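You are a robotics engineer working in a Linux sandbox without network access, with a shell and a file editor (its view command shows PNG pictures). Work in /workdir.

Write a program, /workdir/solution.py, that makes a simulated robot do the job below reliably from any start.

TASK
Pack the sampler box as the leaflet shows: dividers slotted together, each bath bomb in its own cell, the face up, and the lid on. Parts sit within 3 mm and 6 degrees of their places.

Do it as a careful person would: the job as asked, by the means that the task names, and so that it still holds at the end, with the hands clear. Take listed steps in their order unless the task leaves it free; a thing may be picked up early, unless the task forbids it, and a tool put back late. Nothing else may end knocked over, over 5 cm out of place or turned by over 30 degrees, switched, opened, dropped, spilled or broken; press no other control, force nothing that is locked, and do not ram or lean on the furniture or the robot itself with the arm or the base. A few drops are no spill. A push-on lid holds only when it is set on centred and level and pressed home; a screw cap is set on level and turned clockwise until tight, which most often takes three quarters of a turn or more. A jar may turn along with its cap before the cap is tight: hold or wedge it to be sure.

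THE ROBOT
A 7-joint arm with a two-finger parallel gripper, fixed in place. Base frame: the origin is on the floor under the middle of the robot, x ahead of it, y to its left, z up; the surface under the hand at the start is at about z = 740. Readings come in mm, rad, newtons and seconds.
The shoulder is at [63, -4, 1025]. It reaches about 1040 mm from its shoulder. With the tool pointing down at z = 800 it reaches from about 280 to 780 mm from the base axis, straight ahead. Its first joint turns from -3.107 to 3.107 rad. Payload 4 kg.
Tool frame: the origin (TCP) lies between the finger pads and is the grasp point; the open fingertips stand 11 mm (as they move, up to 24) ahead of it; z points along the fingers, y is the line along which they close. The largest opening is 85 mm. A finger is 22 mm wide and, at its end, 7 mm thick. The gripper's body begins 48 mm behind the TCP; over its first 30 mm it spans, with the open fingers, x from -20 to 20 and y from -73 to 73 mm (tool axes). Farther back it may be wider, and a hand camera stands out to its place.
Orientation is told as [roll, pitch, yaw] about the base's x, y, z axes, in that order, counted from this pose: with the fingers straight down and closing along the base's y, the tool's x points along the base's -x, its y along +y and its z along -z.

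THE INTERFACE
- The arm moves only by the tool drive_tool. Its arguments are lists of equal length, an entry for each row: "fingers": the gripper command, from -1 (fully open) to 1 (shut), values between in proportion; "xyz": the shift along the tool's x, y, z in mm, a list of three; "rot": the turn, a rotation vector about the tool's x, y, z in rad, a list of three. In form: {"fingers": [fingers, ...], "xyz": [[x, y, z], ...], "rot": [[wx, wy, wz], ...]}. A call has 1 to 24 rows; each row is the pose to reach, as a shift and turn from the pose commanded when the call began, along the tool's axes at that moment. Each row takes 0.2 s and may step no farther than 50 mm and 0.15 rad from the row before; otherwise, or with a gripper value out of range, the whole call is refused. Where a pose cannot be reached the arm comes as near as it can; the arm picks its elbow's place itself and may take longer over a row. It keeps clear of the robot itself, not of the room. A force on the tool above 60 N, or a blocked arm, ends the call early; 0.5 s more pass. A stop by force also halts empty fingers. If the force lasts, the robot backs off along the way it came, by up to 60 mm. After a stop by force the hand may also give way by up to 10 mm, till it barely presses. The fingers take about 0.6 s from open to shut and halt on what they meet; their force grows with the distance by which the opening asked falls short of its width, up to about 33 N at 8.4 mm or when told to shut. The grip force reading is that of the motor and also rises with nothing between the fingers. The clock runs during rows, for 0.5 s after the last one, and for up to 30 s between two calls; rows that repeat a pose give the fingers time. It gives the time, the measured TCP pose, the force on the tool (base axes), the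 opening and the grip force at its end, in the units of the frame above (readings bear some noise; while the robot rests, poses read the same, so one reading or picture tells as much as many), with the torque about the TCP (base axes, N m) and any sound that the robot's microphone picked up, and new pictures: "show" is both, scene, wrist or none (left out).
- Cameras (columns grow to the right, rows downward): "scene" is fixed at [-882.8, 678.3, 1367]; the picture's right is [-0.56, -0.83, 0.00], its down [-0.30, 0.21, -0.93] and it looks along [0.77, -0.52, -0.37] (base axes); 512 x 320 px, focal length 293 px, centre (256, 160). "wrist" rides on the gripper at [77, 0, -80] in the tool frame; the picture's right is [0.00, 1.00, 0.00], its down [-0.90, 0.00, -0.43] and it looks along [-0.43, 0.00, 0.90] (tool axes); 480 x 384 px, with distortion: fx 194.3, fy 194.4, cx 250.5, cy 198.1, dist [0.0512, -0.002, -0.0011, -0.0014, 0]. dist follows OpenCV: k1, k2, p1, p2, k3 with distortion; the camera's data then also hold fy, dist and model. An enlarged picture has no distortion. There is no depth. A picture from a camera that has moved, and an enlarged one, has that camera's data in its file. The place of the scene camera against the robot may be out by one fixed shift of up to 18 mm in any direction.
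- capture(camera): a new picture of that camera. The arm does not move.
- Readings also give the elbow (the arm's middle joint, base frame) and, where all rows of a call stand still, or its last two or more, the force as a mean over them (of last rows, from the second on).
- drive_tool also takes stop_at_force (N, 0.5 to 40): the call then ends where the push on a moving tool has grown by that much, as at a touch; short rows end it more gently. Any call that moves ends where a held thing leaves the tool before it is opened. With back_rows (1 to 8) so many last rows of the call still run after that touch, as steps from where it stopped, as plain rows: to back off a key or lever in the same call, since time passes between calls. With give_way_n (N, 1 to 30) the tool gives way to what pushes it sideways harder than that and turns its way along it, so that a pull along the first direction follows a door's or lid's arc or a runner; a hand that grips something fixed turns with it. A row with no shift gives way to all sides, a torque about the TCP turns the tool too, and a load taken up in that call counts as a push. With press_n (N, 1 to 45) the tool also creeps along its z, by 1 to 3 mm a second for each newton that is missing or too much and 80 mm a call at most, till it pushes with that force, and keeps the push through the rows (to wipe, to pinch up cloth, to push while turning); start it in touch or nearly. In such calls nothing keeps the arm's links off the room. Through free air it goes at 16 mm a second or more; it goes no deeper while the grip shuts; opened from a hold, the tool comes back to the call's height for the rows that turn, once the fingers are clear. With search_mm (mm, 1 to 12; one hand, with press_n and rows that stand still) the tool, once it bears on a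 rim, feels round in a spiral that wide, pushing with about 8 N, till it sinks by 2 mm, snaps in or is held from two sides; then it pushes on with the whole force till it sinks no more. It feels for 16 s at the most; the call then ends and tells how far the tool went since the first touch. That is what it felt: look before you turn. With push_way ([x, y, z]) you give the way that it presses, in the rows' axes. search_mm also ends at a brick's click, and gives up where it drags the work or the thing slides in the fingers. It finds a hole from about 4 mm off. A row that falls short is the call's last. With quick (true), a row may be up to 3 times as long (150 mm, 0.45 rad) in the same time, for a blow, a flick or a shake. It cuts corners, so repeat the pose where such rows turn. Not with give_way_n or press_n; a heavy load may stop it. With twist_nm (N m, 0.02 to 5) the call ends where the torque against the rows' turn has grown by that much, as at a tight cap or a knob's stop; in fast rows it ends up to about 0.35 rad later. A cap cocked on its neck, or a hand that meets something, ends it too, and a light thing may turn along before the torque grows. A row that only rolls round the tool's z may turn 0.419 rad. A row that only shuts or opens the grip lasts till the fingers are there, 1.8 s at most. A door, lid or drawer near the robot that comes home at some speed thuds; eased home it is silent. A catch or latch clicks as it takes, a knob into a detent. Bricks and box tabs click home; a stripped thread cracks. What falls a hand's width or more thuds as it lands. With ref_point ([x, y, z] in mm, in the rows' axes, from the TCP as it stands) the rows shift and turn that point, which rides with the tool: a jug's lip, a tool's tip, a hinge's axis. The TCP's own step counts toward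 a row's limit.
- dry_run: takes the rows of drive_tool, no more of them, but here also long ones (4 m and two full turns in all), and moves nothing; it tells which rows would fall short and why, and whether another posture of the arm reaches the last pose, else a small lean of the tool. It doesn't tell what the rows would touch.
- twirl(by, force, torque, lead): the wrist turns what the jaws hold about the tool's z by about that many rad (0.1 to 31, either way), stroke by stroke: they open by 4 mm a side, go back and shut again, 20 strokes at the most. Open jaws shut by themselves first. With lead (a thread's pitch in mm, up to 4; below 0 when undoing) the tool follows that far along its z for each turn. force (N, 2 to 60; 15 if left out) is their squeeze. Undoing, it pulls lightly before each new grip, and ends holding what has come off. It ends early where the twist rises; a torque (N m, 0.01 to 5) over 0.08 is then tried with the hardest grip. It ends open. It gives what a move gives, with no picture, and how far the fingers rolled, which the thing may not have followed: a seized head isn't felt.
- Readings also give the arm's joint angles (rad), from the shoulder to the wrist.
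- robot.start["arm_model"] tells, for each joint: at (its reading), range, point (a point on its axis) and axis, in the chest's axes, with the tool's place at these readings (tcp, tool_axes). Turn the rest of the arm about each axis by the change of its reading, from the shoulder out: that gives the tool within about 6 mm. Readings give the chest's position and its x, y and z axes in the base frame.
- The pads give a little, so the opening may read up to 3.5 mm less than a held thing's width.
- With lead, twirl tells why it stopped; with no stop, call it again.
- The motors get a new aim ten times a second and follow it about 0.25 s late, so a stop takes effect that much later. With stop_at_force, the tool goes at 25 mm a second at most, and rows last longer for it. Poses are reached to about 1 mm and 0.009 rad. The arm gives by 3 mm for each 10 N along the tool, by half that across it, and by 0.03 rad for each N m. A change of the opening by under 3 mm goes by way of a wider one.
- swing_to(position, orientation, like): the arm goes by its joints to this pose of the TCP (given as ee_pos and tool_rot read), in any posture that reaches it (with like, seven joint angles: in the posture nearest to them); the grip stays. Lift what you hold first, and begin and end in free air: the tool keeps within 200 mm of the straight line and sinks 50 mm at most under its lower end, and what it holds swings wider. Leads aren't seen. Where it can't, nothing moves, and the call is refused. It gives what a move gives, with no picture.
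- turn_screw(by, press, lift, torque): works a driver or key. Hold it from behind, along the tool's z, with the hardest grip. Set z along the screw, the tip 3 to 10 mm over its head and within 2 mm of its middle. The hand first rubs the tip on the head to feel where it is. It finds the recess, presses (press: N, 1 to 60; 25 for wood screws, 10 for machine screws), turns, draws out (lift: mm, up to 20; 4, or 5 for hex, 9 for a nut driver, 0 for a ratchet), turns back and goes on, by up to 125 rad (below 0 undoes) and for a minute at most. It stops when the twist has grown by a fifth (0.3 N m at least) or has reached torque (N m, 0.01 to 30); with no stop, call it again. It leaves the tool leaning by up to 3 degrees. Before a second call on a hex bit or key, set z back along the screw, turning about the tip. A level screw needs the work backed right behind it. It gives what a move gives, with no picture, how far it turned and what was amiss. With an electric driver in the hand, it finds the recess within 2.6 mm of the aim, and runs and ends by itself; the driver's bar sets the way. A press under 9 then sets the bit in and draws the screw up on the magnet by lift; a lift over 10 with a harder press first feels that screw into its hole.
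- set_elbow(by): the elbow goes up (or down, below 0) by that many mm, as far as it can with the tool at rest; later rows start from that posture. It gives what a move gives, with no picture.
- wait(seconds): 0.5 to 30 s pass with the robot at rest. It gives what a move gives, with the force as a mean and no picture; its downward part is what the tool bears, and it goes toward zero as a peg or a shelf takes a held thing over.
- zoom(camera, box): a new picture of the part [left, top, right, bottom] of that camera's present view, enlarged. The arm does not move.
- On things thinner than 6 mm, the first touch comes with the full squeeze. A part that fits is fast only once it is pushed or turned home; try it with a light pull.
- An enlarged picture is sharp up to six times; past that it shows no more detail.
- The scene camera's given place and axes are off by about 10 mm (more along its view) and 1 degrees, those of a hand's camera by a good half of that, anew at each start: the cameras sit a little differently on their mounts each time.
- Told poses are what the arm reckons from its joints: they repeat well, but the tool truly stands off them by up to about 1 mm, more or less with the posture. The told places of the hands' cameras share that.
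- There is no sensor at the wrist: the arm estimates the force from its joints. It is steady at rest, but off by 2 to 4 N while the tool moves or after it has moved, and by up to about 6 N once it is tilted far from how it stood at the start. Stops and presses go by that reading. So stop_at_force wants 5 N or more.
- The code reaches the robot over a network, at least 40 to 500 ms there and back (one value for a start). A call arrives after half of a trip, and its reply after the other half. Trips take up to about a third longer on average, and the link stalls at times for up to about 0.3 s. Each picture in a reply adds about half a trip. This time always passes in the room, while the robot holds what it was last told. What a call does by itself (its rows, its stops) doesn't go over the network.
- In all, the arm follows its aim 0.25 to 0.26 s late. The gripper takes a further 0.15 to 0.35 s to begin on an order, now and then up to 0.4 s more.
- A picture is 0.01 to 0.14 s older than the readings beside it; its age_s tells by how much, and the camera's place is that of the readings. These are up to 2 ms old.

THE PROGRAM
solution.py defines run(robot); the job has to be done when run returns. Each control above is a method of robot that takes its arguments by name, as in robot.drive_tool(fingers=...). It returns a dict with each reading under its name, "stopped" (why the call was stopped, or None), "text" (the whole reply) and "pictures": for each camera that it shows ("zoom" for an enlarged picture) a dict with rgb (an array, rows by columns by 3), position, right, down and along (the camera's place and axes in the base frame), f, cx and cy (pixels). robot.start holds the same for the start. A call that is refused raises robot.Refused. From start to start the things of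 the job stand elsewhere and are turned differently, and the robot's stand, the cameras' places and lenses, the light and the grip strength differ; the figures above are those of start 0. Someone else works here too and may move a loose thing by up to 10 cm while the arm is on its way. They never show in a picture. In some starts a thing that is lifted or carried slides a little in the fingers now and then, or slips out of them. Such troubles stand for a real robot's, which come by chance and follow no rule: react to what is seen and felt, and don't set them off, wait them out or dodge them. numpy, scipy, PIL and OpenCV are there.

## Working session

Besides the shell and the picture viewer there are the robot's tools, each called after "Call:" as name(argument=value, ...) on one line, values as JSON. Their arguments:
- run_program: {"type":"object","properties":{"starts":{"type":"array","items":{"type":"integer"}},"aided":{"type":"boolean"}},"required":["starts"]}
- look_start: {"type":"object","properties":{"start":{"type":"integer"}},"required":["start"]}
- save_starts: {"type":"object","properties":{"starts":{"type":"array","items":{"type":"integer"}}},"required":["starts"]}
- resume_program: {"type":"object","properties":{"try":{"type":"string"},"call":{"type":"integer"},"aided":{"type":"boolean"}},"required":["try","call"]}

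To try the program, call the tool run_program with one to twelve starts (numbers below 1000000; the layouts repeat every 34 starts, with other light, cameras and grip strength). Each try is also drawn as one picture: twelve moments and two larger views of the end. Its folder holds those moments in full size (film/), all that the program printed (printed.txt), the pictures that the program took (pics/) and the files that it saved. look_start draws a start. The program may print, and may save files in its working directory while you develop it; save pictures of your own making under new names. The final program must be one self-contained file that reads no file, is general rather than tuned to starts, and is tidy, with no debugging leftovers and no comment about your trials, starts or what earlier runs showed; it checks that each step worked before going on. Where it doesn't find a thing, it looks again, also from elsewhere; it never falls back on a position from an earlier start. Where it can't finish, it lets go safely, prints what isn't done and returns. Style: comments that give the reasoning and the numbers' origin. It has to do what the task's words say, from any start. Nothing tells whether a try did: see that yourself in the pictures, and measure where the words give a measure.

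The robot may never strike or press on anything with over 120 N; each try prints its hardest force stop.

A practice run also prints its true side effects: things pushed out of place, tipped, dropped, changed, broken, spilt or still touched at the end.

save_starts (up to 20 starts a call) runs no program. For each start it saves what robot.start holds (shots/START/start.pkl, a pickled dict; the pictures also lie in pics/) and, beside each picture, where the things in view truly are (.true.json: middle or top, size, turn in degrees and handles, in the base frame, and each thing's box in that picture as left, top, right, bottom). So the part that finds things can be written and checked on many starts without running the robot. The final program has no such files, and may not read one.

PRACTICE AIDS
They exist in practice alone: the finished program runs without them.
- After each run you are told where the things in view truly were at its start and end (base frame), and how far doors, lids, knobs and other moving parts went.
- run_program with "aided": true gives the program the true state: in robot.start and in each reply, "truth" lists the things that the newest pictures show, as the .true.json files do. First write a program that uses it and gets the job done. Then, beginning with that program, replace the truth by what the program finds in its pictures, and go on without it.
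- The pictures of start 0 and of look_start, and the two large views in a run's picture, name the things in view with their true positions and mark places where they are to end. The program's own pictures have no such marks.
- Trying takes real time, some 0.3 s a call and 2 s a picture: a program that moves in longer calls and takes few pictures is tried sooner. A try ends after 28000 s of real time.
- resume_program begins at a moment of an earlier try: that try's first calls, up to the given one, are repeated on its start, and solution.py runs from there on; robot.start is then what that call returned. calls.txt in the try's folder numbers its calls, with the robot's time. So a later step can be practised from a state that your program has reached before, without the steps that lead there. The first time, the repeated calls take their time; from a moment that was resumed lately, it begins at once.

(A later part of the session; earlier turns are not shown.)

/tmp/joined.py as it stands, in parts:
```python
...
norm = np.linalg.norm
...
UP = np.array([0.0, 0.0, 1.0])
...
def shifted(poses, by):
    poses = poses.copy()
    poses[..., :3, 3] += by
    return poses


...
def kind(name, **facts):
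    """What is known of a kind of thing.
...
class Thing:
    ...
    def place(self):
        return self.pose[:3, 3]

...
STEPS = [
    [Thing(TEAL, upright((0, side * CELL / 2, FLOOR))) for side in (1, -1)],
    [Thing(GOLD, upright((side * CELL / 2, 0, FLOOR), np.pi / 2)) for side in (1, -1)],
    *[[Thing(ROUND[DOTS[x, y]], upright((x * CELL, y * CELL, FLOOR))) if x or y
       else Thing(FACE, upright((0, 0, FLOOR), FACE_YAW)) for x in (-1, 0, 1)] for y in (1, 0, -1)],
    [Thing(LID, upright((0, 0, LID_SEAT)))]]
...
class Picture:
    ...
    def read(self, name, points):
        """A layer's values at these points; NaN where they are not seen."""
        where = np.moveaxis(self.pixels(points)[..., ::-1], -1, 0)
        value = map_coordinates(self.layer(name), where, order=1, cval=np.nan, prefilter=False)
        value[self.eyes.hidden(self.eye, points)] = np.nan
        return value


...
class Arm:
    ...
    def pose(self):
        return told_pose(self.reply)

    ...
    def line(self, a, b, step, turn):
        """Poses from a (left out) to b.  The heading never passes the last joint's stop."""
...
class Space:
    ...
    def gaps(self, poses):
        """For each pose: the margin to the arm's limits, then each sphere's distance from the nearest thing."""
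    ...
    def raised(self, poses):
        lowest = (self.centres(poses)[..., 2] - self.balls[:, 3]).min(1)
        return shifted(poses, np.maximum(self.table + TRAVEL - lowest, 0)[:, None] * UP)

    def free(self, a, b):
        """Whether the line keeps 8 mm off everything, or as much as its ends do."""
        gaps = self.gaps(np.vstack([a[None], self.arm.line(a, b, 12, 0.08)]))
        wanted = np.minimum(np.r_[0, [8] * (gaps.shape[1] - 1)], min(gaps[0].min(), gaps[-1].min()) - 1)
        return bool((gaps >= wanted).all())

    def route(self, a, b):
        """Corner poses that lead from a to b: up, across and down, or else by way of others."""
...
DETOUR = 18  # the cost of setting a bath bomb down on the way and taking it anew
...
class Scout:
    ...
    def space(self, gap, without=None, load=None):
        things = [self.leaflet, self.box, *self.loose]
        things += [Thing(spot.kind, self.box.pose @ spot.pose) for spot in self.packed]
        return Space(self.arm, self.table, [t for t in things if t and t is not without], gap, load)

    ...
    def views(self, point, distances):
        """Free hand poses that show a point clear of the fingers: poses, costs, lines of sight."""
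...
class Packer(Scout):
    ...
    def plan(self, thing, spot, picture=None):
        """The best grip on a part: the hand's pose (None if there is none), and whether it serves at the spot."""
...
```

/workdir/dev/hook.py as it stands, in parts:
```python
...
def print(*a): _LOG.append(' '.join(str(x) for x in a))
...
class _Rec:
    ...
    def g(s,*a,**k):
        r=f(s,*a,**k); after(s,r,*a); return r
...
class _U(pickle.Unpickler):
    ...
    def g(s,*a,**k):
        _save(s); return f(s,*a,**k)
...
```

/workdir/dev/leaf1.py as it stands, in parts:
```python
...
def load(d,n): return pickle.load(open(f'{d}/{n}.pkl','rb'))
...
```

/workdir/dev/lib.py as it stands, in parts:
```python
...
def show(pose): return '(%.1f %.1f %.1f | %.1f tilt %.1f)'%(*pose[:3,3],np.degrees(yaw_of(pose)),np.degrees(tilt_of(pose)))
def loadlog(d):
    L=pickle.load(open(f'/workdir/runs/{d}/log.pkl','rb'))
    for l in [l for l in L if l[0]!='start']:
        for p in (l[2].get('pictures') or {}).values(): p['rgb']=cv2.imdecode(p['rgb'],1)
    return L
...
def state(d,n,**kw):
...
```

View /workdir/runs/043_start53/film.png

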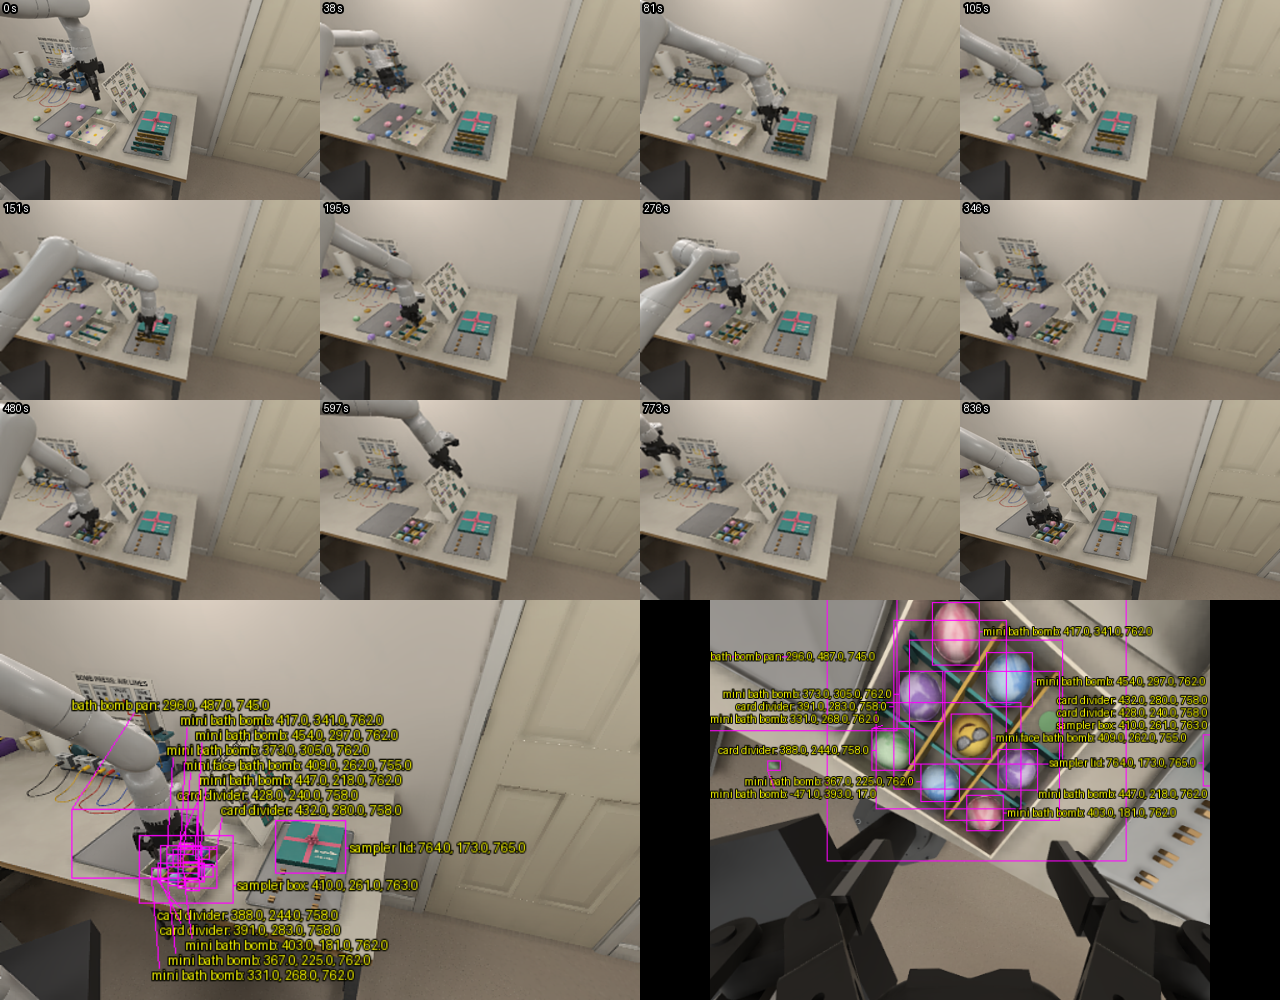

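View /workdir/pics/m.png

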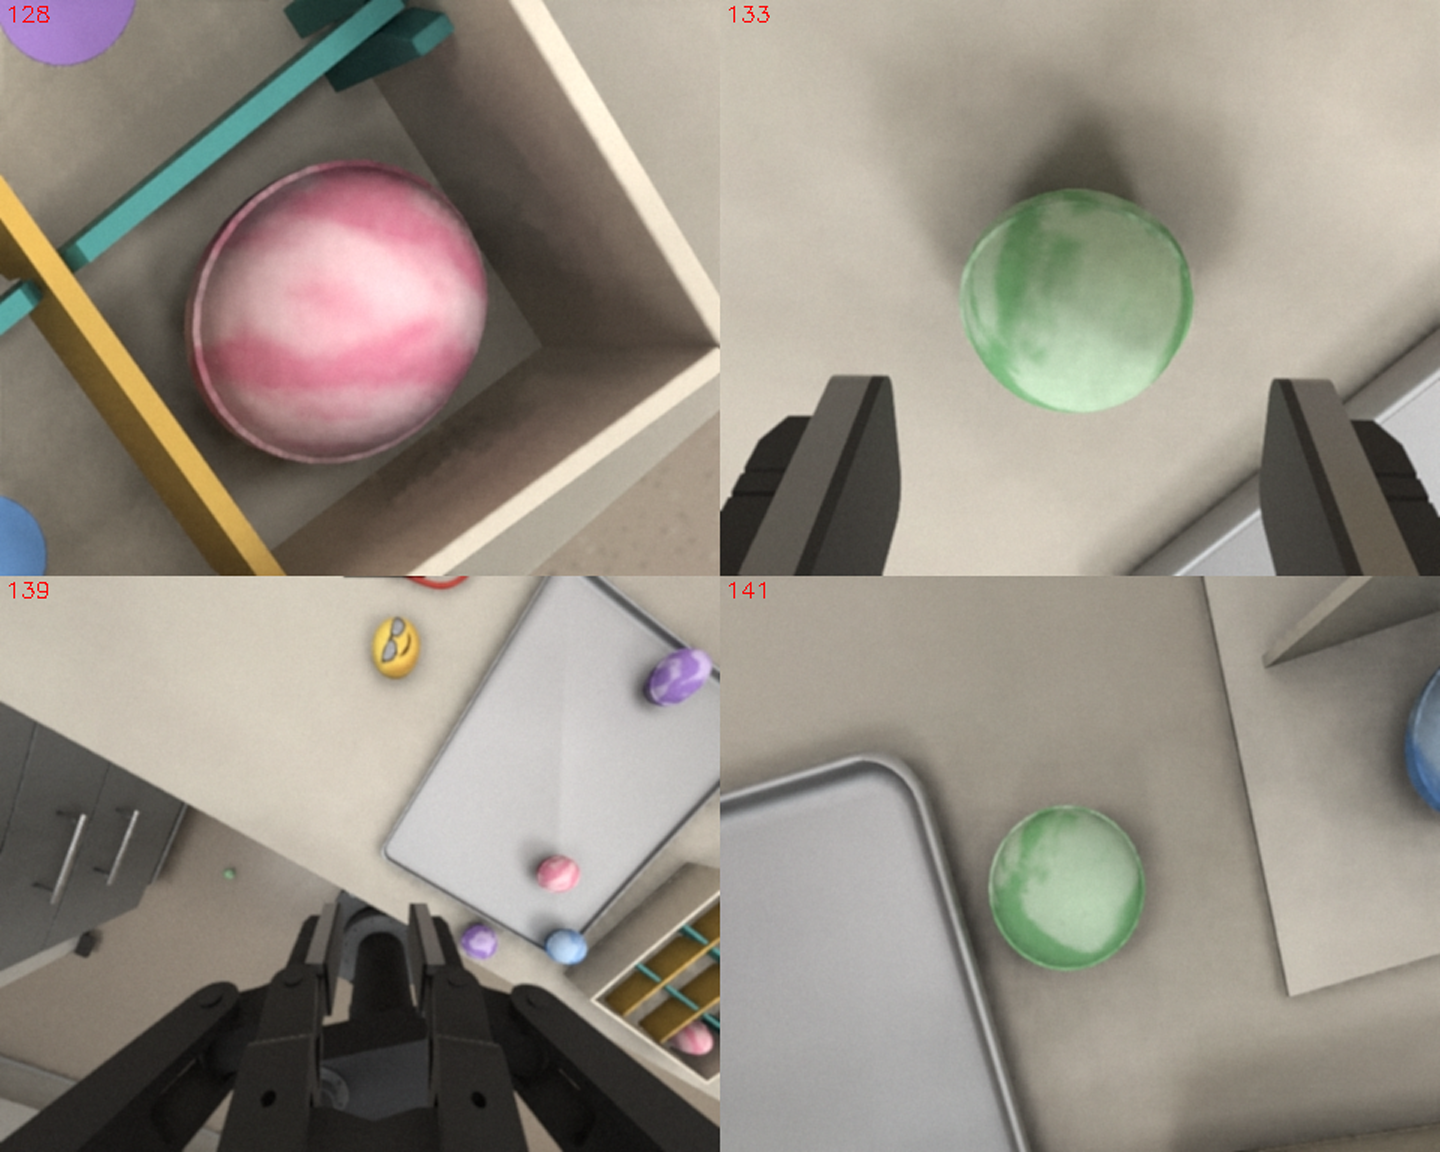

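```bash
cd /workdir; cat > dev/slips.py <<'E'
import pickle,glob,numpy as np,re
for d in sorted(glob.glob('/workdir/runs/0[2-9][0-9]_*')):
    try: L=pickle.load(open(d+'/log.pkl','rb'))
    except Exception: continue
    try: T=open(d+'/log.txt').read()
    except: T=''
    seen=set()
    for n,(name,kw,r) in enumerate(L):
        if id(r) in seen: continue
        seen.add(id(r))
        if 'left the tool' in (r.get('stopped') or ''):
            prev=[l[2] for l in L[:n] if 'ee_pos' in l[2]]
            if len(prev)<2: continue
            pk=re.findall(r'\[(\d+)\] picked (.*)',T); pk=[p for p in pk if int(p[0])<=n]
            print(d[-14:],n,r['stopped'][11:18],'from',prev[-1]['ee_pos'],'to',r['ee_pos'],'gaps',prev[-2]['finger_gap'],prev[-1]['finger_gap'],prev[-1]['grip_force'],(pk[-1][0],pk[-1][1][:14]) if pk else '')
E
python3 dev/slips.py | cut -c1-190
```

```text
uns/021_start0 115 row 7:  from [108.1, 498.9, 799.0] to [190.6, 452.8, 847.0] gaps 34.0 33.6 18.7 ('114', 'pink bath bomb')
uns/021_start2 243 row 8:  from [543.5, 591.7, 797.8] to [573.8, 496.3, 847.4] gaps 35.6 35.6 20.0 ('242', 'blue bath bomb')
uns/021_start7 287 row 4:  from [608.4, 299.1, 789.7] to [608.1, 297.1, 800.0] gaps 38.5 33.2 19.3 ('269', 'blue bath bomb')
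uns/021_start7 297 row 4:  from [610.7, 297.4, 791.0] to [610.1, 296.7, 802.2] gaps 38.5 31.9 15.3 ('269', 'blue bath bomb')
uns/021_start7 307 row 4:  from [612.9, 296.1, 791.0] to [612.7, 296.4, 801.5] gaps 38.5 32.3 15.8 ('269', 'blue bath bomb')
uns/021_start7 316 row 3:  from [614.4, 295.6, 791.3] to [613.6, 294.5, 797.8] gaps 38.5 31.9 15.0 ('269', 'blue bath bomb')
uns/021_start7 325 row 4:  from [613.5, 295.6, 790.9] to [612.8, 294.7, 804.9] gaps 38.5 32.8 16.4 ('269', 'blue bath bomb')
uns/021_start7 334 row 4:  from [614.3, 295.3, 791.7] to [613.1, 294.9, 803.7] gaps 37.6 31.7 12.7 ('269', 'blue bath bomb')
uns/021_start8 228 row 3:  from [378.5, 753.6, 782.5] to [377.6, 752.0, 790.5] gaps 48.0 34.1 39.8 ('212', 'face bath bomb')
uns/029_start1 38 row 1:  from [664.1, -64.1, 817.9] to [664.4, -63.6, 818.9] gaps 2.7 0.0 28.7 ('37', ' teal divider ')
uns/029_start4 247 row 4:  from [641.6, 455.7, 799.4] to [641.7, 459.0, 804.5] gaps 19.5 19.5 0.4 ('206', ' green bath bo')
uns/029_start4 260 row 7:  from [641.2, 456.9, 799.9] to [641.4, 454.8, 799.6] gaps 19.5 12.9 3.7 ('206', ' green bath bo')
uns/029_start4 364 row 8:  from [645.3, 471.0, 799.0] to [645.4, 468.0, 800.1] gaps 19.5 14.7 4.1 ('206', ' green bath bo')
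uns/029_start4 396 row 8:  from [646.2, 471.8, 798.9] to [646.3, 468.2, 800.1] gaps 20.1 15.3 4.5 ('206', ' green bath bo')
uns/029_start4 419 row 8:  from [647.8, 473.8, 799.1] to [647.0, 468.9, 800.0] gaps 20.1 15.3 4.1 ('206', ' green bath bo')
ns/035_start10 344 row 5:  from [843.6, 184.9, 790.6] to [843.0, 185.3, 815.6] gaps 62.4 40.4 28.3 ('293', ' green bath bo')
ns/035_start15 198 row 3:  from [391.2, 528.3, 787.7] to [391.0, 528.1, 802.6] gaps 47.9 35.0 21.7 ('179', ' purple bath b')
ns/036_start16 116 row 1:  from [319.8, 430.1, 802.7] to [319.9, 430.3, 803.4] gaps 34.4 26.8 0.0 ('115', ' blue bath bom')
ns/036_start20 137 row 8:  from [408.4, 396.4, 801.8] to [491.8, 366.4, 846.5] gaps 35.6 35.6 37.7 ('136', ' blue bath bom')
ns/036_start20 290 row 7:  from [459.3, 145.9, 797.6] to [548.1, 185.0, 847.9] gaps 35.3 32.0 19.0 ('289', ' pink bath bom')
ns/036_start25 309 row 3:  from [574.6, 651.2, 780.8] to [574.1, 649.4, 789.3] gaps 48.3 32.9 18.7 ('277', ' green bath bo')
ns/036_start27 312 row 4:  from [722.8, 244.2, 797.0] to [720.0, 244.1, 808.4] gaps 34.5 25.2 1.7 ('307', ' green bath bo')
ns/037_start31 96 row 1:  from [735.8, -70.9, 817.6] to [735.2, -70.6, 816.6] gaps 2.7 0.0 28.9 ('76', ' gold divider ')
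ns/038_start39 169 row 1:  from [539.3, 439.8, 797.2] to [539.5, 440.5, 798.0] gaps 35.7 24.8 0.0 ('124', ' pink bath bom')
ns/038_start39 341 row 9:  from [483.8, 627.4, 797.0] to [481.0, 485.0, 846.1] gaps 35.9 35.9 33.0 ('340', ' blue bath bom')
ns/038_start40 127 row 7:  from [393.5, 364.9, 800.3] to [445.1, 285.2, 844.9] gaps 35.6 35.6 27.1 ('126', ' blue bath bom')
ns/038_start41 258 row 1:  from [380.5, 575.3, 801.6] to [380.5, 575.3, 801.6] gaps 35.7 26.9 0.1 ('237', ' blue bath bom')
ns/038_start42 117 row 7:  from [365.3, 279.7, 797.7] to [449.9, 288.1, 849.4] gaps 35.1 35.1 37.3 ('116', ' pink bath bom')
ns/038_start54 166 row 11: from [581.2, 102.5, 798.1] to [653.7, 289.2, 850.1] gaps 36.0 36.0 36.6 ('165', ' green bath bo')
ns/038_start66 212 row 11: from [519.9, 176.3, 799.5] to [640.4, 260.5, 851.0] gaps 34.3 34.3 16.3 ('211', ' purple bath b')
ns/043_start38 158 row 13: from [410.2, 402.5, 800.5] to [639.7, 451.1, 850.0] gaps 34.7 32.8 19.7 ('157', ' green bath bo')
ns/043_start38 227 row 4:  from [644.2, 453.0, 792.6] to [644.8, 451.2, 803.5] gaps 38.0 31.7 14.7 ('157', ' green bath bo')
ns/043_start44 336 row 5:  from [847.2, 188.8, 791.7] to [847.1, 189.4, 816.8] gaps 62.4 40.3 20.6 ('298', ' green bath bo')
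ns/043_start45 116 row 7:  from [436.3, 249.4, 798.4] to [478.9, 335.4, 848.2] gaps 34.8 34.8 38.9 ('115', ' green bath bo')
ns/043_start46 238 row 18: from [99.5, 523.6, 798.4] to [451.2, 381.0, 850.5] gaps 34.7 34.7 28.7 ('237', ' green bath bo')
ns/043_start46 319 row 11: from [120.1, 662.9, 798.5] to [302.7, 555.8, 848.0] gaps 34.7 34.7 28.3 ('318', ' blue bath bom')
ns/043_start49 118 row 7:  from [366.4, 428.9, 801.1] to [430.8, 397.2, 846.2] gaps 36.8 36.8 31.7 ('117', ' green bath bo')
ns/043_start53 137 row 5:  from [114.9, 572.4, 799.0] to [129.5, 554.6, 846.1] gaps 34.6 34.6 24.9 ('136', ' green bath bo')
ns/043_start53 213 row 7:  from [388.9, 559.1, 801.5] to [383.4, 481.7, 846.4] gaps 36.9 36.9 21.0 ('212', ' purple bath b')
ns/043_start55 253 row 7:  from [405.1, 637.7, 782.5] to [451.7, 558.9, 829.9] gaps 41.6 41.6 40.5 ('252', ' face bath bom')
```

```bash
cd /workdir; sed -n '/\[115\] picked/,+24p' runs/043_start45/log.txt | cut -c1-200; cat > /tmp/t1.py <<'E'
exec(open('/workdir/dev/lib.py').read())
np.set_printoptions(precision=1,suppress=True,linewidth=200)
import pickle
print(sorted(pickle.load(open('/workdir/runs/043_start45/states.pkl','rb'))))
p=state('043_start45',125); L=loadlog('043_start45')
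print([(t.kind.name,t.place.round(),t.score) for t in p.loose]); print(show(p.box.pose),show(p.leaflet.pose),show(p.arm.pose),p.arm.asked,p.held)
E
python3 /tmp/t1.py
```

```text
  [115] picked  green bath bomb (436 249 798 h28 p-0 r5) gap 34.8 q3 -0.17
      [116] stopped in row 7: the held thing left the tool; the commande  [478.9, 335.4, 848.2] [-2.1, 0.6, -0.1] 26.8
green bath bomb: it slipped out of the fingers
    [120] examine fit green bath bomb (443.8 252.6 740.1|0.0 t0.0) moved [-0.6  4.9 -1.9] share 1.00 err [-0.2 -0.4  0.1] yaw -91.0 tilt 0
    [121] belt fit 0.46 [0.73 0.13 0.67] err [-0.2 -0.4  0.1] yaw -91.0 tilt 0
green bath bomb: no free way was found for the hand
    [123] examine fit green bath bomb (443.8 252.3 740.0|-0.0 t0.0) moved [-0.   5.7 -2. ] share 1.00 err [-0.2 -0.7  0. ] yaw -91.0 tilt 0
    [124] belt fit 0.45 [0.68 0.14 0.72] err [-0.2 -0.7  0. ] yaw -91.0 tilt 0
green bath bomb: no free way was found for the hand
    [135] find_furniture fit leaflet (806.9 563.0 740.1|-40.4 t0.0) moved [ 1.2 -2.9  0. ] share 0.38 
    [137] fit_from fit box (575.6 412.1 739.8|58.2 t0.0) moved [-0.1  0.  -0.3] share 1.00 err [-0.4 -0.9 -0.2] yaw 58.0 tilt 0
    [139] examine fit green bath bomb (443.9 252.5 740.4|0.0 t0.0) moved [-1.   4.6 -1.6] share 1.00 err [-0.1 -0.5  0.4] yaw -91.0 tilt 0
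    [140] belt fit 0.46 [0.68 0.14 0.72] err [-0.1 -0.5  0.4] yaw -91.0 tilt 0
green bath bomb: no free way was found for the hand
    [142] examine fit green bath bomb (443.8 252.4 740.2|0.0 t0.0) moved [-0.1  5.9 -1.9] share 1.00 err [-0.2 -0.6  0.2] yaw -91.0 tilt 0
    [143] belt fit 0.45 [0.68 0.12 0.72] err [-0.2 -0.6  0.2] yaw -91.0 tilt 0
green bath bomb: no free way was found for the hand
    [145] examine fit green bath bomb (443.9 252.5 740.0|-0.0 t0.0) moved [ 0.1  6.1 -2. ] share 1.00 err [-0.1 -0.5  0. ] yaw -91.0 tilt 0
    [146] belt fit 0.48 [0.68 0.14 0.72] err [-0.1 -0.5  0. ] yaw -91.0 tilt 0
green bath bomb: no free way was found for the hand
    [157] find_furniture fit leaflet (808.3 563.6 739.8|-40.9 t0.0) moved [-0.2  0.8 -0.2] share 0.35 
    [159] fit_from fit box (575.8 412.4 739.8|58.2 t0.0) moved [ 0.3 -0.  -0.2] share 1.00 err [-0.2 -0.6 -0.2] yaw 58.0 tilt 0
    [161] examine fit green bath bomb (443.9 252.3 740.2|-0.0 t0.0) moved [-1.   4.4 -1.8] share 1.00 err [-0.1 -0.7  0.2] yaw -91.0 tilt 0
    [162] belt fit 0.47 [0.71 0.12 0.69] err [-0.1 -0.7  0.2] yaw -91.0 tilt 0
green bath bomb: no free way was found for the hand
[29, 38, 50, 57, 69, 76, 88, 95, 107, 115, 118, 121, 137, 140, 143, 159, 162]
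[('lid', array([820., 233., 744.]), 0.9332847595214844), ('face bath bomb', array([220., 674., 742.]), 0.782866358757019), ('pink bath bomb', array([334., 659., 742.]), 0.9365453720092773), ('pink bath bomb', array([397., 620., 742.]), 0.935592532157898), ('blue bath bomb', array([355., 533., 742.]), 0.7876276969909668), ('blue bath bomb', array([388., 458., 742.]), 0.7735564112663269), ('blue bath bomb', array([397., 929., 742.]), 0.4886784255504608), ('green bath bomb', array([436., 773., 742.]), 0.8127028942108154), ('purple bath bomb', array([427., 347., 742.]), 0.9310757517814636), ('purple bath bomb', array([499., 695., 742.]), 0.9286582469940186), ('green bath bomb', array([444., 253., 740.]), 0.8556004166603088)]
(575.8 412.2 740.0 | 58.2 tilt 0.0) (806.7 562.8 739.9 | -41.8 tilt 0.0) (385.2 212.9 855.8 | 30.1 tilt 169.9) 27.0 None
```

```bash
cd /workdir; cat > /tmp/t1.py <<'E'
exec(open('/workdir/dev/lib.py').read())
np.set_printoptions(precision=1,suppress=True,linewidth=200)
def H(T): return '(%.0f %.0f %.0f h%.0f p%.0f r%.0f)'%(*T[:3,3],*np.degrees(Rotation.from_matrix(T[:3,:3]*[1,-1,-1]).as_euler('ZYX')*[1,-1,1]))
p=state('043_start45',125); L=loadlog('043_start45')
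thing=p.loose[-1]; spot=[s for s in STEPS[2] if s.kind is thing.kind][0]
take,direct=p.plan(thing,spot); print(H(take),direct, H(p.arm.pose))
goal=shifted(take,-35*take[:3,2])
sp=p.space(48); print(sp.gaps(goal[None])); print(sp.gaps(p.arm.pose[None]))
a=p.arm.pose; high=sp.raised(np.array([a,goal])); print([H(h) for h in high], sp.free(a,high[0]),sp.free(*high),sp.free(high[1],goal))
ln=p.arm.line(*high,12,.08); g=sp.gaps(ln); print(g[:,0],g[:,1:].min(1))
print(p.arm.shoulder,p.arm.upper,p.arm.fore,p.arm.hand)
E
python3 /tmp/t1.py
```

```text
(445 251 783 h28 p-0 r5) True (385 213 856 h30 p10 r-0)
[[ 94.5  28.7  37.7  47.7  28.7  37.7  47.7  34.6  44.3  54.9  71.7  97.   89.7  28.7  37.7  47.7  28.7  37.7  47.7  34.6  44.3  54.9  71.7  97.   89.7 115.9 115.9 176.6 171.5 104.  132.2 139.2
   97.3 132.3 167.3 202.3 237.3 272.3 307.3 295.8 370.9 452.3 566.2]]
[[ 38.5  90.9  99.5 108.8  83.9  93.  102.8  92.7 102.2 111.9 127.2 151.3 145.5  88.3  97.1 106.5  81.   90.4 100.4  89.9  99.5 109.3 124.2 148.3 144.1 170.2 167.7 219.4 218.4 152.7 171.6 196.2
  151.8 186.  220.3 254.8 289.4 324.  358.7 347.3 437.7 519.3 621.8]]
['(385 213 856 h30 p10 r-0)', '(446 248 826 h28 p-0 r5)'] True True True
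[46.1 54.1 62.4 71.  79.9 89.  98.3] [72.3 64.  56.2 49.2 43.2 38.4 34.6]
[  59.9   -0.1 1024.8] 420.7957818229646 314.35141163990346 309.50003231017604
```

```bash
cd /workdir; cat > /tmp/t1.py <<'E'
exec(open('/workdir/dev/lib.py').read())
np.set_printoptions(precision=1,suppress=True,linewidth=200)
def H(T): return '(%.0f %.0f %.0f h%.0f p%.0f r%.0f)'%(*T[:3,3],*np.degrees(Rotation.from_matrix(T[:3,:3]*[1,-1,-1]).as_euler('ZYX')*[1,-1,1]))
p=state('043_start45',125); L=loadlog('043_start45')
thing=p.loose[-1]; axis=np.array([.68,.14,.72])
poses, cost, rays = p.views(thing.place + 17 * UP, [150, 190])
c=cost + 15 * abs(rays @ axis) - 5 * norm(rays[:, :2], axis=1)
sp=p.space(27)
for i in np.argsort(c)[:8]:
    t=time.time()
    try: r=[H(x) for x in sp.route(p.arm.pose,poses[i])]
    except Mishap as e: r=e
    print('%.2f'%c[i],H(poses[i]),sp.gaps(poses[i][None])[0,0].round(1),sp.gaps(poses[i][None])[0,1:].min().round(1),r,'%.1f'%(time.time()-t))
g=poses[np.argmin(c)]; ln=p.arm.line(p.arm.pose,g,12,.08); G=sp.gaps(ln); print(G[:,0],G[:,1:].min(1))
E
python3 /tmp/t1.py
```

```text
7.61 (441 280 821 h-135 p-12 r20) 22.5 28.0 no free way was found for the hand 14.4
7.81 (434 279 821 h-120 p-12 r20) 17.9 28.0 no free way was found for the hand 12.5
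7.83 (448 280 821 h-150 p-12 r20) 27.3 28.0 ['(385 213 856 h30 p10 r-0)', '(448 280 831 h-150 p-12 r20)', '(448 280 821 h-150 p-12 r20)'] 0.0
7.85 (418 276 853 h-135 p-12 r20) 20.5 59.7 no free way was found for the hand 11.4
8.05 (413 268 853 h-120 p-12 r20) 13.6 59.7 no free way was found for the hand 13.6
8.06 (425 282 853 h-150 p-12 r20) 26.4 59.7 ['(385 213 856 h30 p10 r-0)', '(425 282 853 h-150 p-12 r20)', '(425 282 853 h-150 p-12 r20)'] 0.0
8.44 (455 278 821 h-165 p-12 r20) 32.4 28.0 ['(385 213 856 h30 p10 r-0)', '(455 278 831 h-165 p-12 r20)', '(455 278 821 h-165 p-12 r20)'] 0.0
8.65 (461 253 825 h180 p-12 r0) 25.0 28.0 ['(385 213 856 h30 p10 r-0)', '(461 253 827 h180 p-12 r0)', '(461 253 825 h180 p-12 r0)'] 0.0
[41.3 43.9 46.4 48.7 50.8 52.6 54.2 55.5 56.6 57.3 57.8 58.  57.9 57.5 56.8 55.7 54.4 52.9 51.  48.9 46.5 44.  41.2 38.2 35.2 32.  28.8 25.6 22.5 19.6 17.  14.7 13.  11.8  7.6  1.8 -4.  -9.5 -4.5
  0.5  5.1  9.2 13.  16.5 19.7 22.5] [75.2 73.1 71.  69.1 67.1 65.2 63.4 61.6 59.9 58.2 56.6 55.  53.5 52.1 50.7 49.4 48.1 46.9 45.8 44.7 43.7 42.7 41.8 40.9 40.  39.2 38.5 37.8 37.1 36.4 35.8 35.2 34.5 33.4 32.3 31.4 30.5 29.7 29.1
 28.6 28.2 27.9 27.7 27.7 27.8 28. ]
```

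```bash
cd /workdir; cat > dev/grips.py <<'E'
import pickle,glob,numpy as np,re,sys
rows=[]
for d in sorted(glob.glob('/workdir/runs/03[678]_*')+glob.glob('/workdir/runs/04[3-9]_*')+glob.glob('/workdir/runs/0[5-9]*_*')):
    try: L=pickle.load(open(d+'/log.pkl','rb')); T=open(d+'/log.txt').read()
    except Exception: continue
    for m in re.finditer(r'\[(\d+)\] picked (DETOUR|) (\w+) bath bomb \((\S+) (\S+) (\S+) h(\S+) p(\S+) r(\S+)\) gap (\S+)',T):
        n=int(m[1])
        if m[3]=='face' or m[2]: continue
        k=n-1
        regrip=sum(1 for j in range(n-7,n) if L[j][0]=='drive_tool' and abs((1-L[j][1]['fingers'][-1])*42.5-27)<.1 and np.abs(L[j][1]['xyz']).max()==0)
        g0=L[k][2]['finger_gap']; g1=L[n][2]['finger_gap']; rise=L[k][2]['ee_pos'][2]-L[k-1][2]['ee_pos'][2]
        nxt=[l[2] for l in L[n+1:n+4] if 'finger_gap' in l[2]]
        rows.append((d[-11:],n,float(m[8]),float(m[9]),regrip,rise,L[k][2]['grip_force'],g0,g1,nxt[0]['finger_gap'],nxt[-1]['finger_gap'],L[k-1][2]['ee_pos'][2]))
print(len(rows))
A=np.array([r[2:] for r in rows])
for name,sel in (('upright',(abs(A[:,0])<2)&(abs(A[:,1])<2)),('pitch only',(abs(A[:,0])>2)&(abs(A[:,1])<2)),('roll',abs(A[:,1])>2)):
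    B=A[sel]; print(name,len(B),'regrip',(B[:,2]>1).sum(),'g0 pct',np.percentile(B[:,5],[0,5,25,50,75,95]).round(1),'rise',np.percentile(B[:,3],[5,50,95,100]).round(1),'lift loss>0.3',((B[:,5]-B[:,6])>.3).sum(),'carry loss',(((B[:,6]-B[:,7])>.3)&(B[:,7]>29)).sum(),'lost',(B[:,7]<29).sum())
for r in rows:
    if r[7]-r[8]>.3 or (r[8]-r[9]>.3) or r[4]>1: print(r[0],r[1],'p%.0f r%.0f grips %d rise %.1f F%.0f gaps %.1f %.1f %.1f %.1f z%.1f'%r[2:])
E
python3 dev/grips.py
```

```text
341
upright 138 regrip 4 g0 pct [34.3 34.6 34.9 35.2 35.7 36.4] rise [-0.1  0.2  0.9  1.4] lift loss>0.3 7 carry loss 10 lost 4
pitch only 128 regrip 10 g0 pct [34.3 34.6 34.9 35.3 35.6 36.4] rise [-0.1  0.1  1.2  2.3] lift loss>0.3 10 carry loss 10 lost 3
roll 75 regrip 8 g0 pct [34.4 34.6 35.1 35.4 35.9 36.5] rise [-0.1  0.2  2.   2.6] lift loss>0.3 14 carry loss 5 lost 5
036_start16 115 p-0 r0 grips 1 rise 0.2 F16 gaps 34.4 26.8 26.8 26.8 z787.6
036_start16 130 p-0 r0 grips 1 rise 0.3 F16 gaps 34.7 34.7 32.4 32.4 z786.8
036_start16 161 p0 r-5 grips 1 rise 0.6 F18 gaps 35.6 33.7 33.7 33.7 z781.9
036_start16 278 p15 r0 grips 2 rise 0.6 F17 gaps 35.3 35.3 35.3 35.3 z781.8
036_start16 325 p0 r5 grips 1 rise -0.1 F19 gaps 36.4 36.0 36.0 36.0 z786.3
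036_start16 347 p10 r0 grips 2 rise 0.2 F18 gaps 35.3 34.7 34.4 34.4 z781.6
036_start18 263 p0 r0 grips 1 rise 0.2 F40 gaps 35.3 35.3 34.6 34.6 z786.8
036_start20 136 p0 r0 grips 1 rise 0.0 F37 gaps 35.6 35.6 27.1 27.1 z786.6
036_start20 289 p10 r-0 grips 1 rise 0.4 F29 gaps 35.3 32.0 27.1 27.1 z782.6
036_start21 197 p-0 r0 grips 1 rise 0.1 F36 gaps 35.7 35.1 35.1 35.1 z783.0
036_start21 270 p0 r-5 grips 1 rise 1.7 F29 gaps 34.5 34.5 33.9 33.9 z783.3
036_start22 153 p-5 r0 grips 1 rise 0.1 F21 gaps 35.6 35.2 35.2 35.2 z782.4
036_start23 150 p-0 r5 grips 1 rise 0.2 F39 gaps 35.5 35.5 35.1 35.1 z786.9
036_start23 178 p-5 r0 grips 1 rise 0.2 F39 gaps 35.1 35.1 34.8 34.8 z783.2
036_start25 154 p0 r0 grips 1 rise 0.2 F32 gaps 35.2 34.7 34.7 34.7 z784.5
036_start25 257 p5 r-0 grips 1 rise 0.3 F32 gaps 35.6 35.2 35.2 35.2 z786.8
036_start25 324 p28 r-0 grips 2 rise 0.9 F33 gaps 36.1 35.6 35.6 35.6 z777.8
036_start26 134 p-0 r-5 grips 1 rise 1.0 F42 gaps 34.4 33.5 33.5 33.5 z783.7
036_start27 135 p-0 r-5 grips 1 rise 0.6 F30 gaps 34.8 34.0 34.0 34.0 z783.4
036_start27 232 p-0 r5 grips 2 rise 0.1 F38 gaps 38.8 38.8 38.8 38.8 z778.4
036_start27 276 p5 r-0 grips 2 rise 1.7 F30 gaps 35.2 34.0 34.0 34.0 z785.7
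036_start27 307 p5 r-0 grips 2 rise 1.8 F36 gaps 35.2 34.5 34.5 34.5 z785.5
037_start23 296 p-0 r0 grips 1 rise 0.1 F39 gaps 34.8 34.8 34.0 34.0 z787.9
037_start27 259 p0 r5 grips 3 rise 2.6 F36 gaps 35.2 33.5 33.5 33.5 z780.8
037_start27 281 p5 r0 grips 2 rise 2.2 F30 gaps 34.8 34.5 34.5 34.5 z785.3
037_start29 233 p10 r0 grips 2 rise 2.3 F18 gaps 34.6 33.5 33.5 33.5 z780.6
037_start31 159 p-0 r-0 grips 1 rise 0.2 F34 gaps 34.8 34.8 34.3 34.3 z783.5
037_start32 193 p0 r-5 grips 2 rise 2.0 F22 gaps 35.2 33.7 33.7 33.7 z784.6
037_start32 326 p5 r-0 grips 1 rise 0.2 F21 gaps 35.2 35.2 34.3 34.3 z786.1
037_start32 357 p20 r0 grips 2 rise 0.2 F20 gaps 35.2 35.2 35.2 35.2 z780.8
038_start35 152 p0 r5 grips 1 rise 1.0 F24 gaps 34.4 33.2 33.2 32.8 z783.6
038_start37 255 p0 r0 grips 1 rise 0.1 F18 gaps 35.2 35.2 34.9 34.9 z788.0
038_start37 303 p0 r5 grips 1 rise 0.4 F19 gaps 35.2 34.9 34.9 34.9 z783.0
038_start39 124 p-5 r-0 grips 1 rise 1.3 F20 gaps 34.9 34.9 34.4 34.4 z786.1
038_start39 266 p0 r0 grips 1 rise 1.3 F27 gaps 35.7 35.3 35.3 35.3 z781.7
038_start39 291 p5 r0 grips 3 rise 1.5 F26 gaps 35.3 34.9 34.4 34.4 z780.8
038_start39 340 p10 r-0 grips 1 rise 0.2 F33 gaps 35.9 35.9 24.8 26.9 z781.9
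038_start40 126 p0 r-0 grips 1 rise 0.2 F28 gaps 35.6 35.6 29.6 26.8 z785.2
038_start40 229 p-0 r-0 grips 1 rise -0.1 F28 gaps 36.0 36.0 34.4 34.4 z782.6
038_start40 312 p5 r-0 grips 1 rise 0.2 F24 gaps 36.4 36.4 34.0 34.0 z780.5
038_start41 301 p-0 r-5 grips 2 rise 2.1 F28 gaps 35.4 34.3 34.3 34.3 z780.6
038_start42 116 p-0 r-5 grips 1 rise 0.2 F37 gaps 35.1 35.1 26.7 26.7 z782.8
038_start42 268 p22 r-0 grips 2 rise 0.5 F36 gaps 34.8 34.0 34.0 34.0 z780.8
038_start54 165 p0 r5 grips 1 rise 0.1 F37 gaps 36.0 36.0 30.4 26.8 z783.1
038_start58 153 p-0 r-5 grips 1 rise 0.5 F34 gaps 35.2 34.7 34.7 34.7 z783.1
038_start58 172 p0 r0 grips 1 rise 0.2 F28 gaps 37.3 37.3 36.8 36.8 z785.2
038_start66 179 p-0 r-5 grips 1 rise 0.8 F21 gaps 35.6 34.0 34.0 34.0 z785.5
038_start66 211 p-0 r0 grips 1 rise 0.1 F16 gaps 34.3 34.3 25.1 27.1 z784.1
043_start38 115 p-5 r0 grips 1 rise 0.0 F32 gaps 35.6 35.6 35.3 35.3 z782.9
043_start38 157 p5 r5 grips 2 rise 2.1 F28 gaps 34.7 32.8 26.8 26.8 z785.4
043_start43 165 p5 r-15 grips 2 rise 0.2 F22 gaps 36.9 37.2 36.9 36.9 z782.8
043_start43 190 p0 r-1 grips 2 rise 1.0 F24 gaps 35.1 34.3 34.3 34.3 z782.0
043_start43 226 p5 r10 grips 1 rise 0.4 F25 gaps 35.1 34.8 34.3 34.3 z783.6
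043_start45 115 p-0 r5 grips 1 rise 0.0 F39 gaps 34.8 34.8 26.8 26.8 z783.3
043_start46 237 p-0 r-5 grips 1 rise 0.1 F28 gaps 34.7 34.7 25.5 26.9 z783.3
043_start46 318 p0 r-0 grips 1 rise 0.4 F28 gaps 34.7 34.7 30.5 27.2 z783.4
043_start47 204 p0 r0 grips 2 rise 0.0 F32 gaps 34.8 34.8 34.8 34.8 z783.3
043_start47 278 p-0 r-0 grips 2 rise 0.9 F31 gaps 34.8 34.8 34.3 34.3 z781.8
043_start48 282 p5 r0 grips 1 rise 0.0 F35 gaps 35.3 35.3 34.6 34.6 z787.3
043_start49 117 p0 r5 grips 1 rise 0.0 F32 gaps 36.8 36.8 26.8 26.8 z785.6
043_start49 291 p5 r-0 grips 1 rise 0.1 F36 gaps 36.0 36.0 34.8 34.8 z785.4
043_start50 119 p-0 r-6 grips 2 rise 2.4 F38 gaps 34.4 33.5 33.5 33.5 z782.0
043_start52 208 p0 r-0 grips 1 rise 0.5 F22 gaps 35.2 34.4 34.4 34.4 z786.4
043_start53 136 p-5 r-0 grips 1 rise 0.6 F24 gaps 34.6 34.6 27.7 27.7 z783.4
043_start53 212 p-0 r0 grips 1 rise 0.1 F22 gaps 36.9 36.9 27.0 27.0 z786.5
043_start55 118 p0 r5 grips 2 rise 0.2 F43 gaps 36.4 36.4 36.4 36.4 z782.7
043_start55 156 p-5 r0 grips 1 rise 0.1 F42 gaps 35.3 35.3 34.4 34.4 z787.1
043_start55 206 p0 r-0 grips 2 rise 0.9 F42 gaps 34.7 33.7 33.7 33.7 z782.4
```

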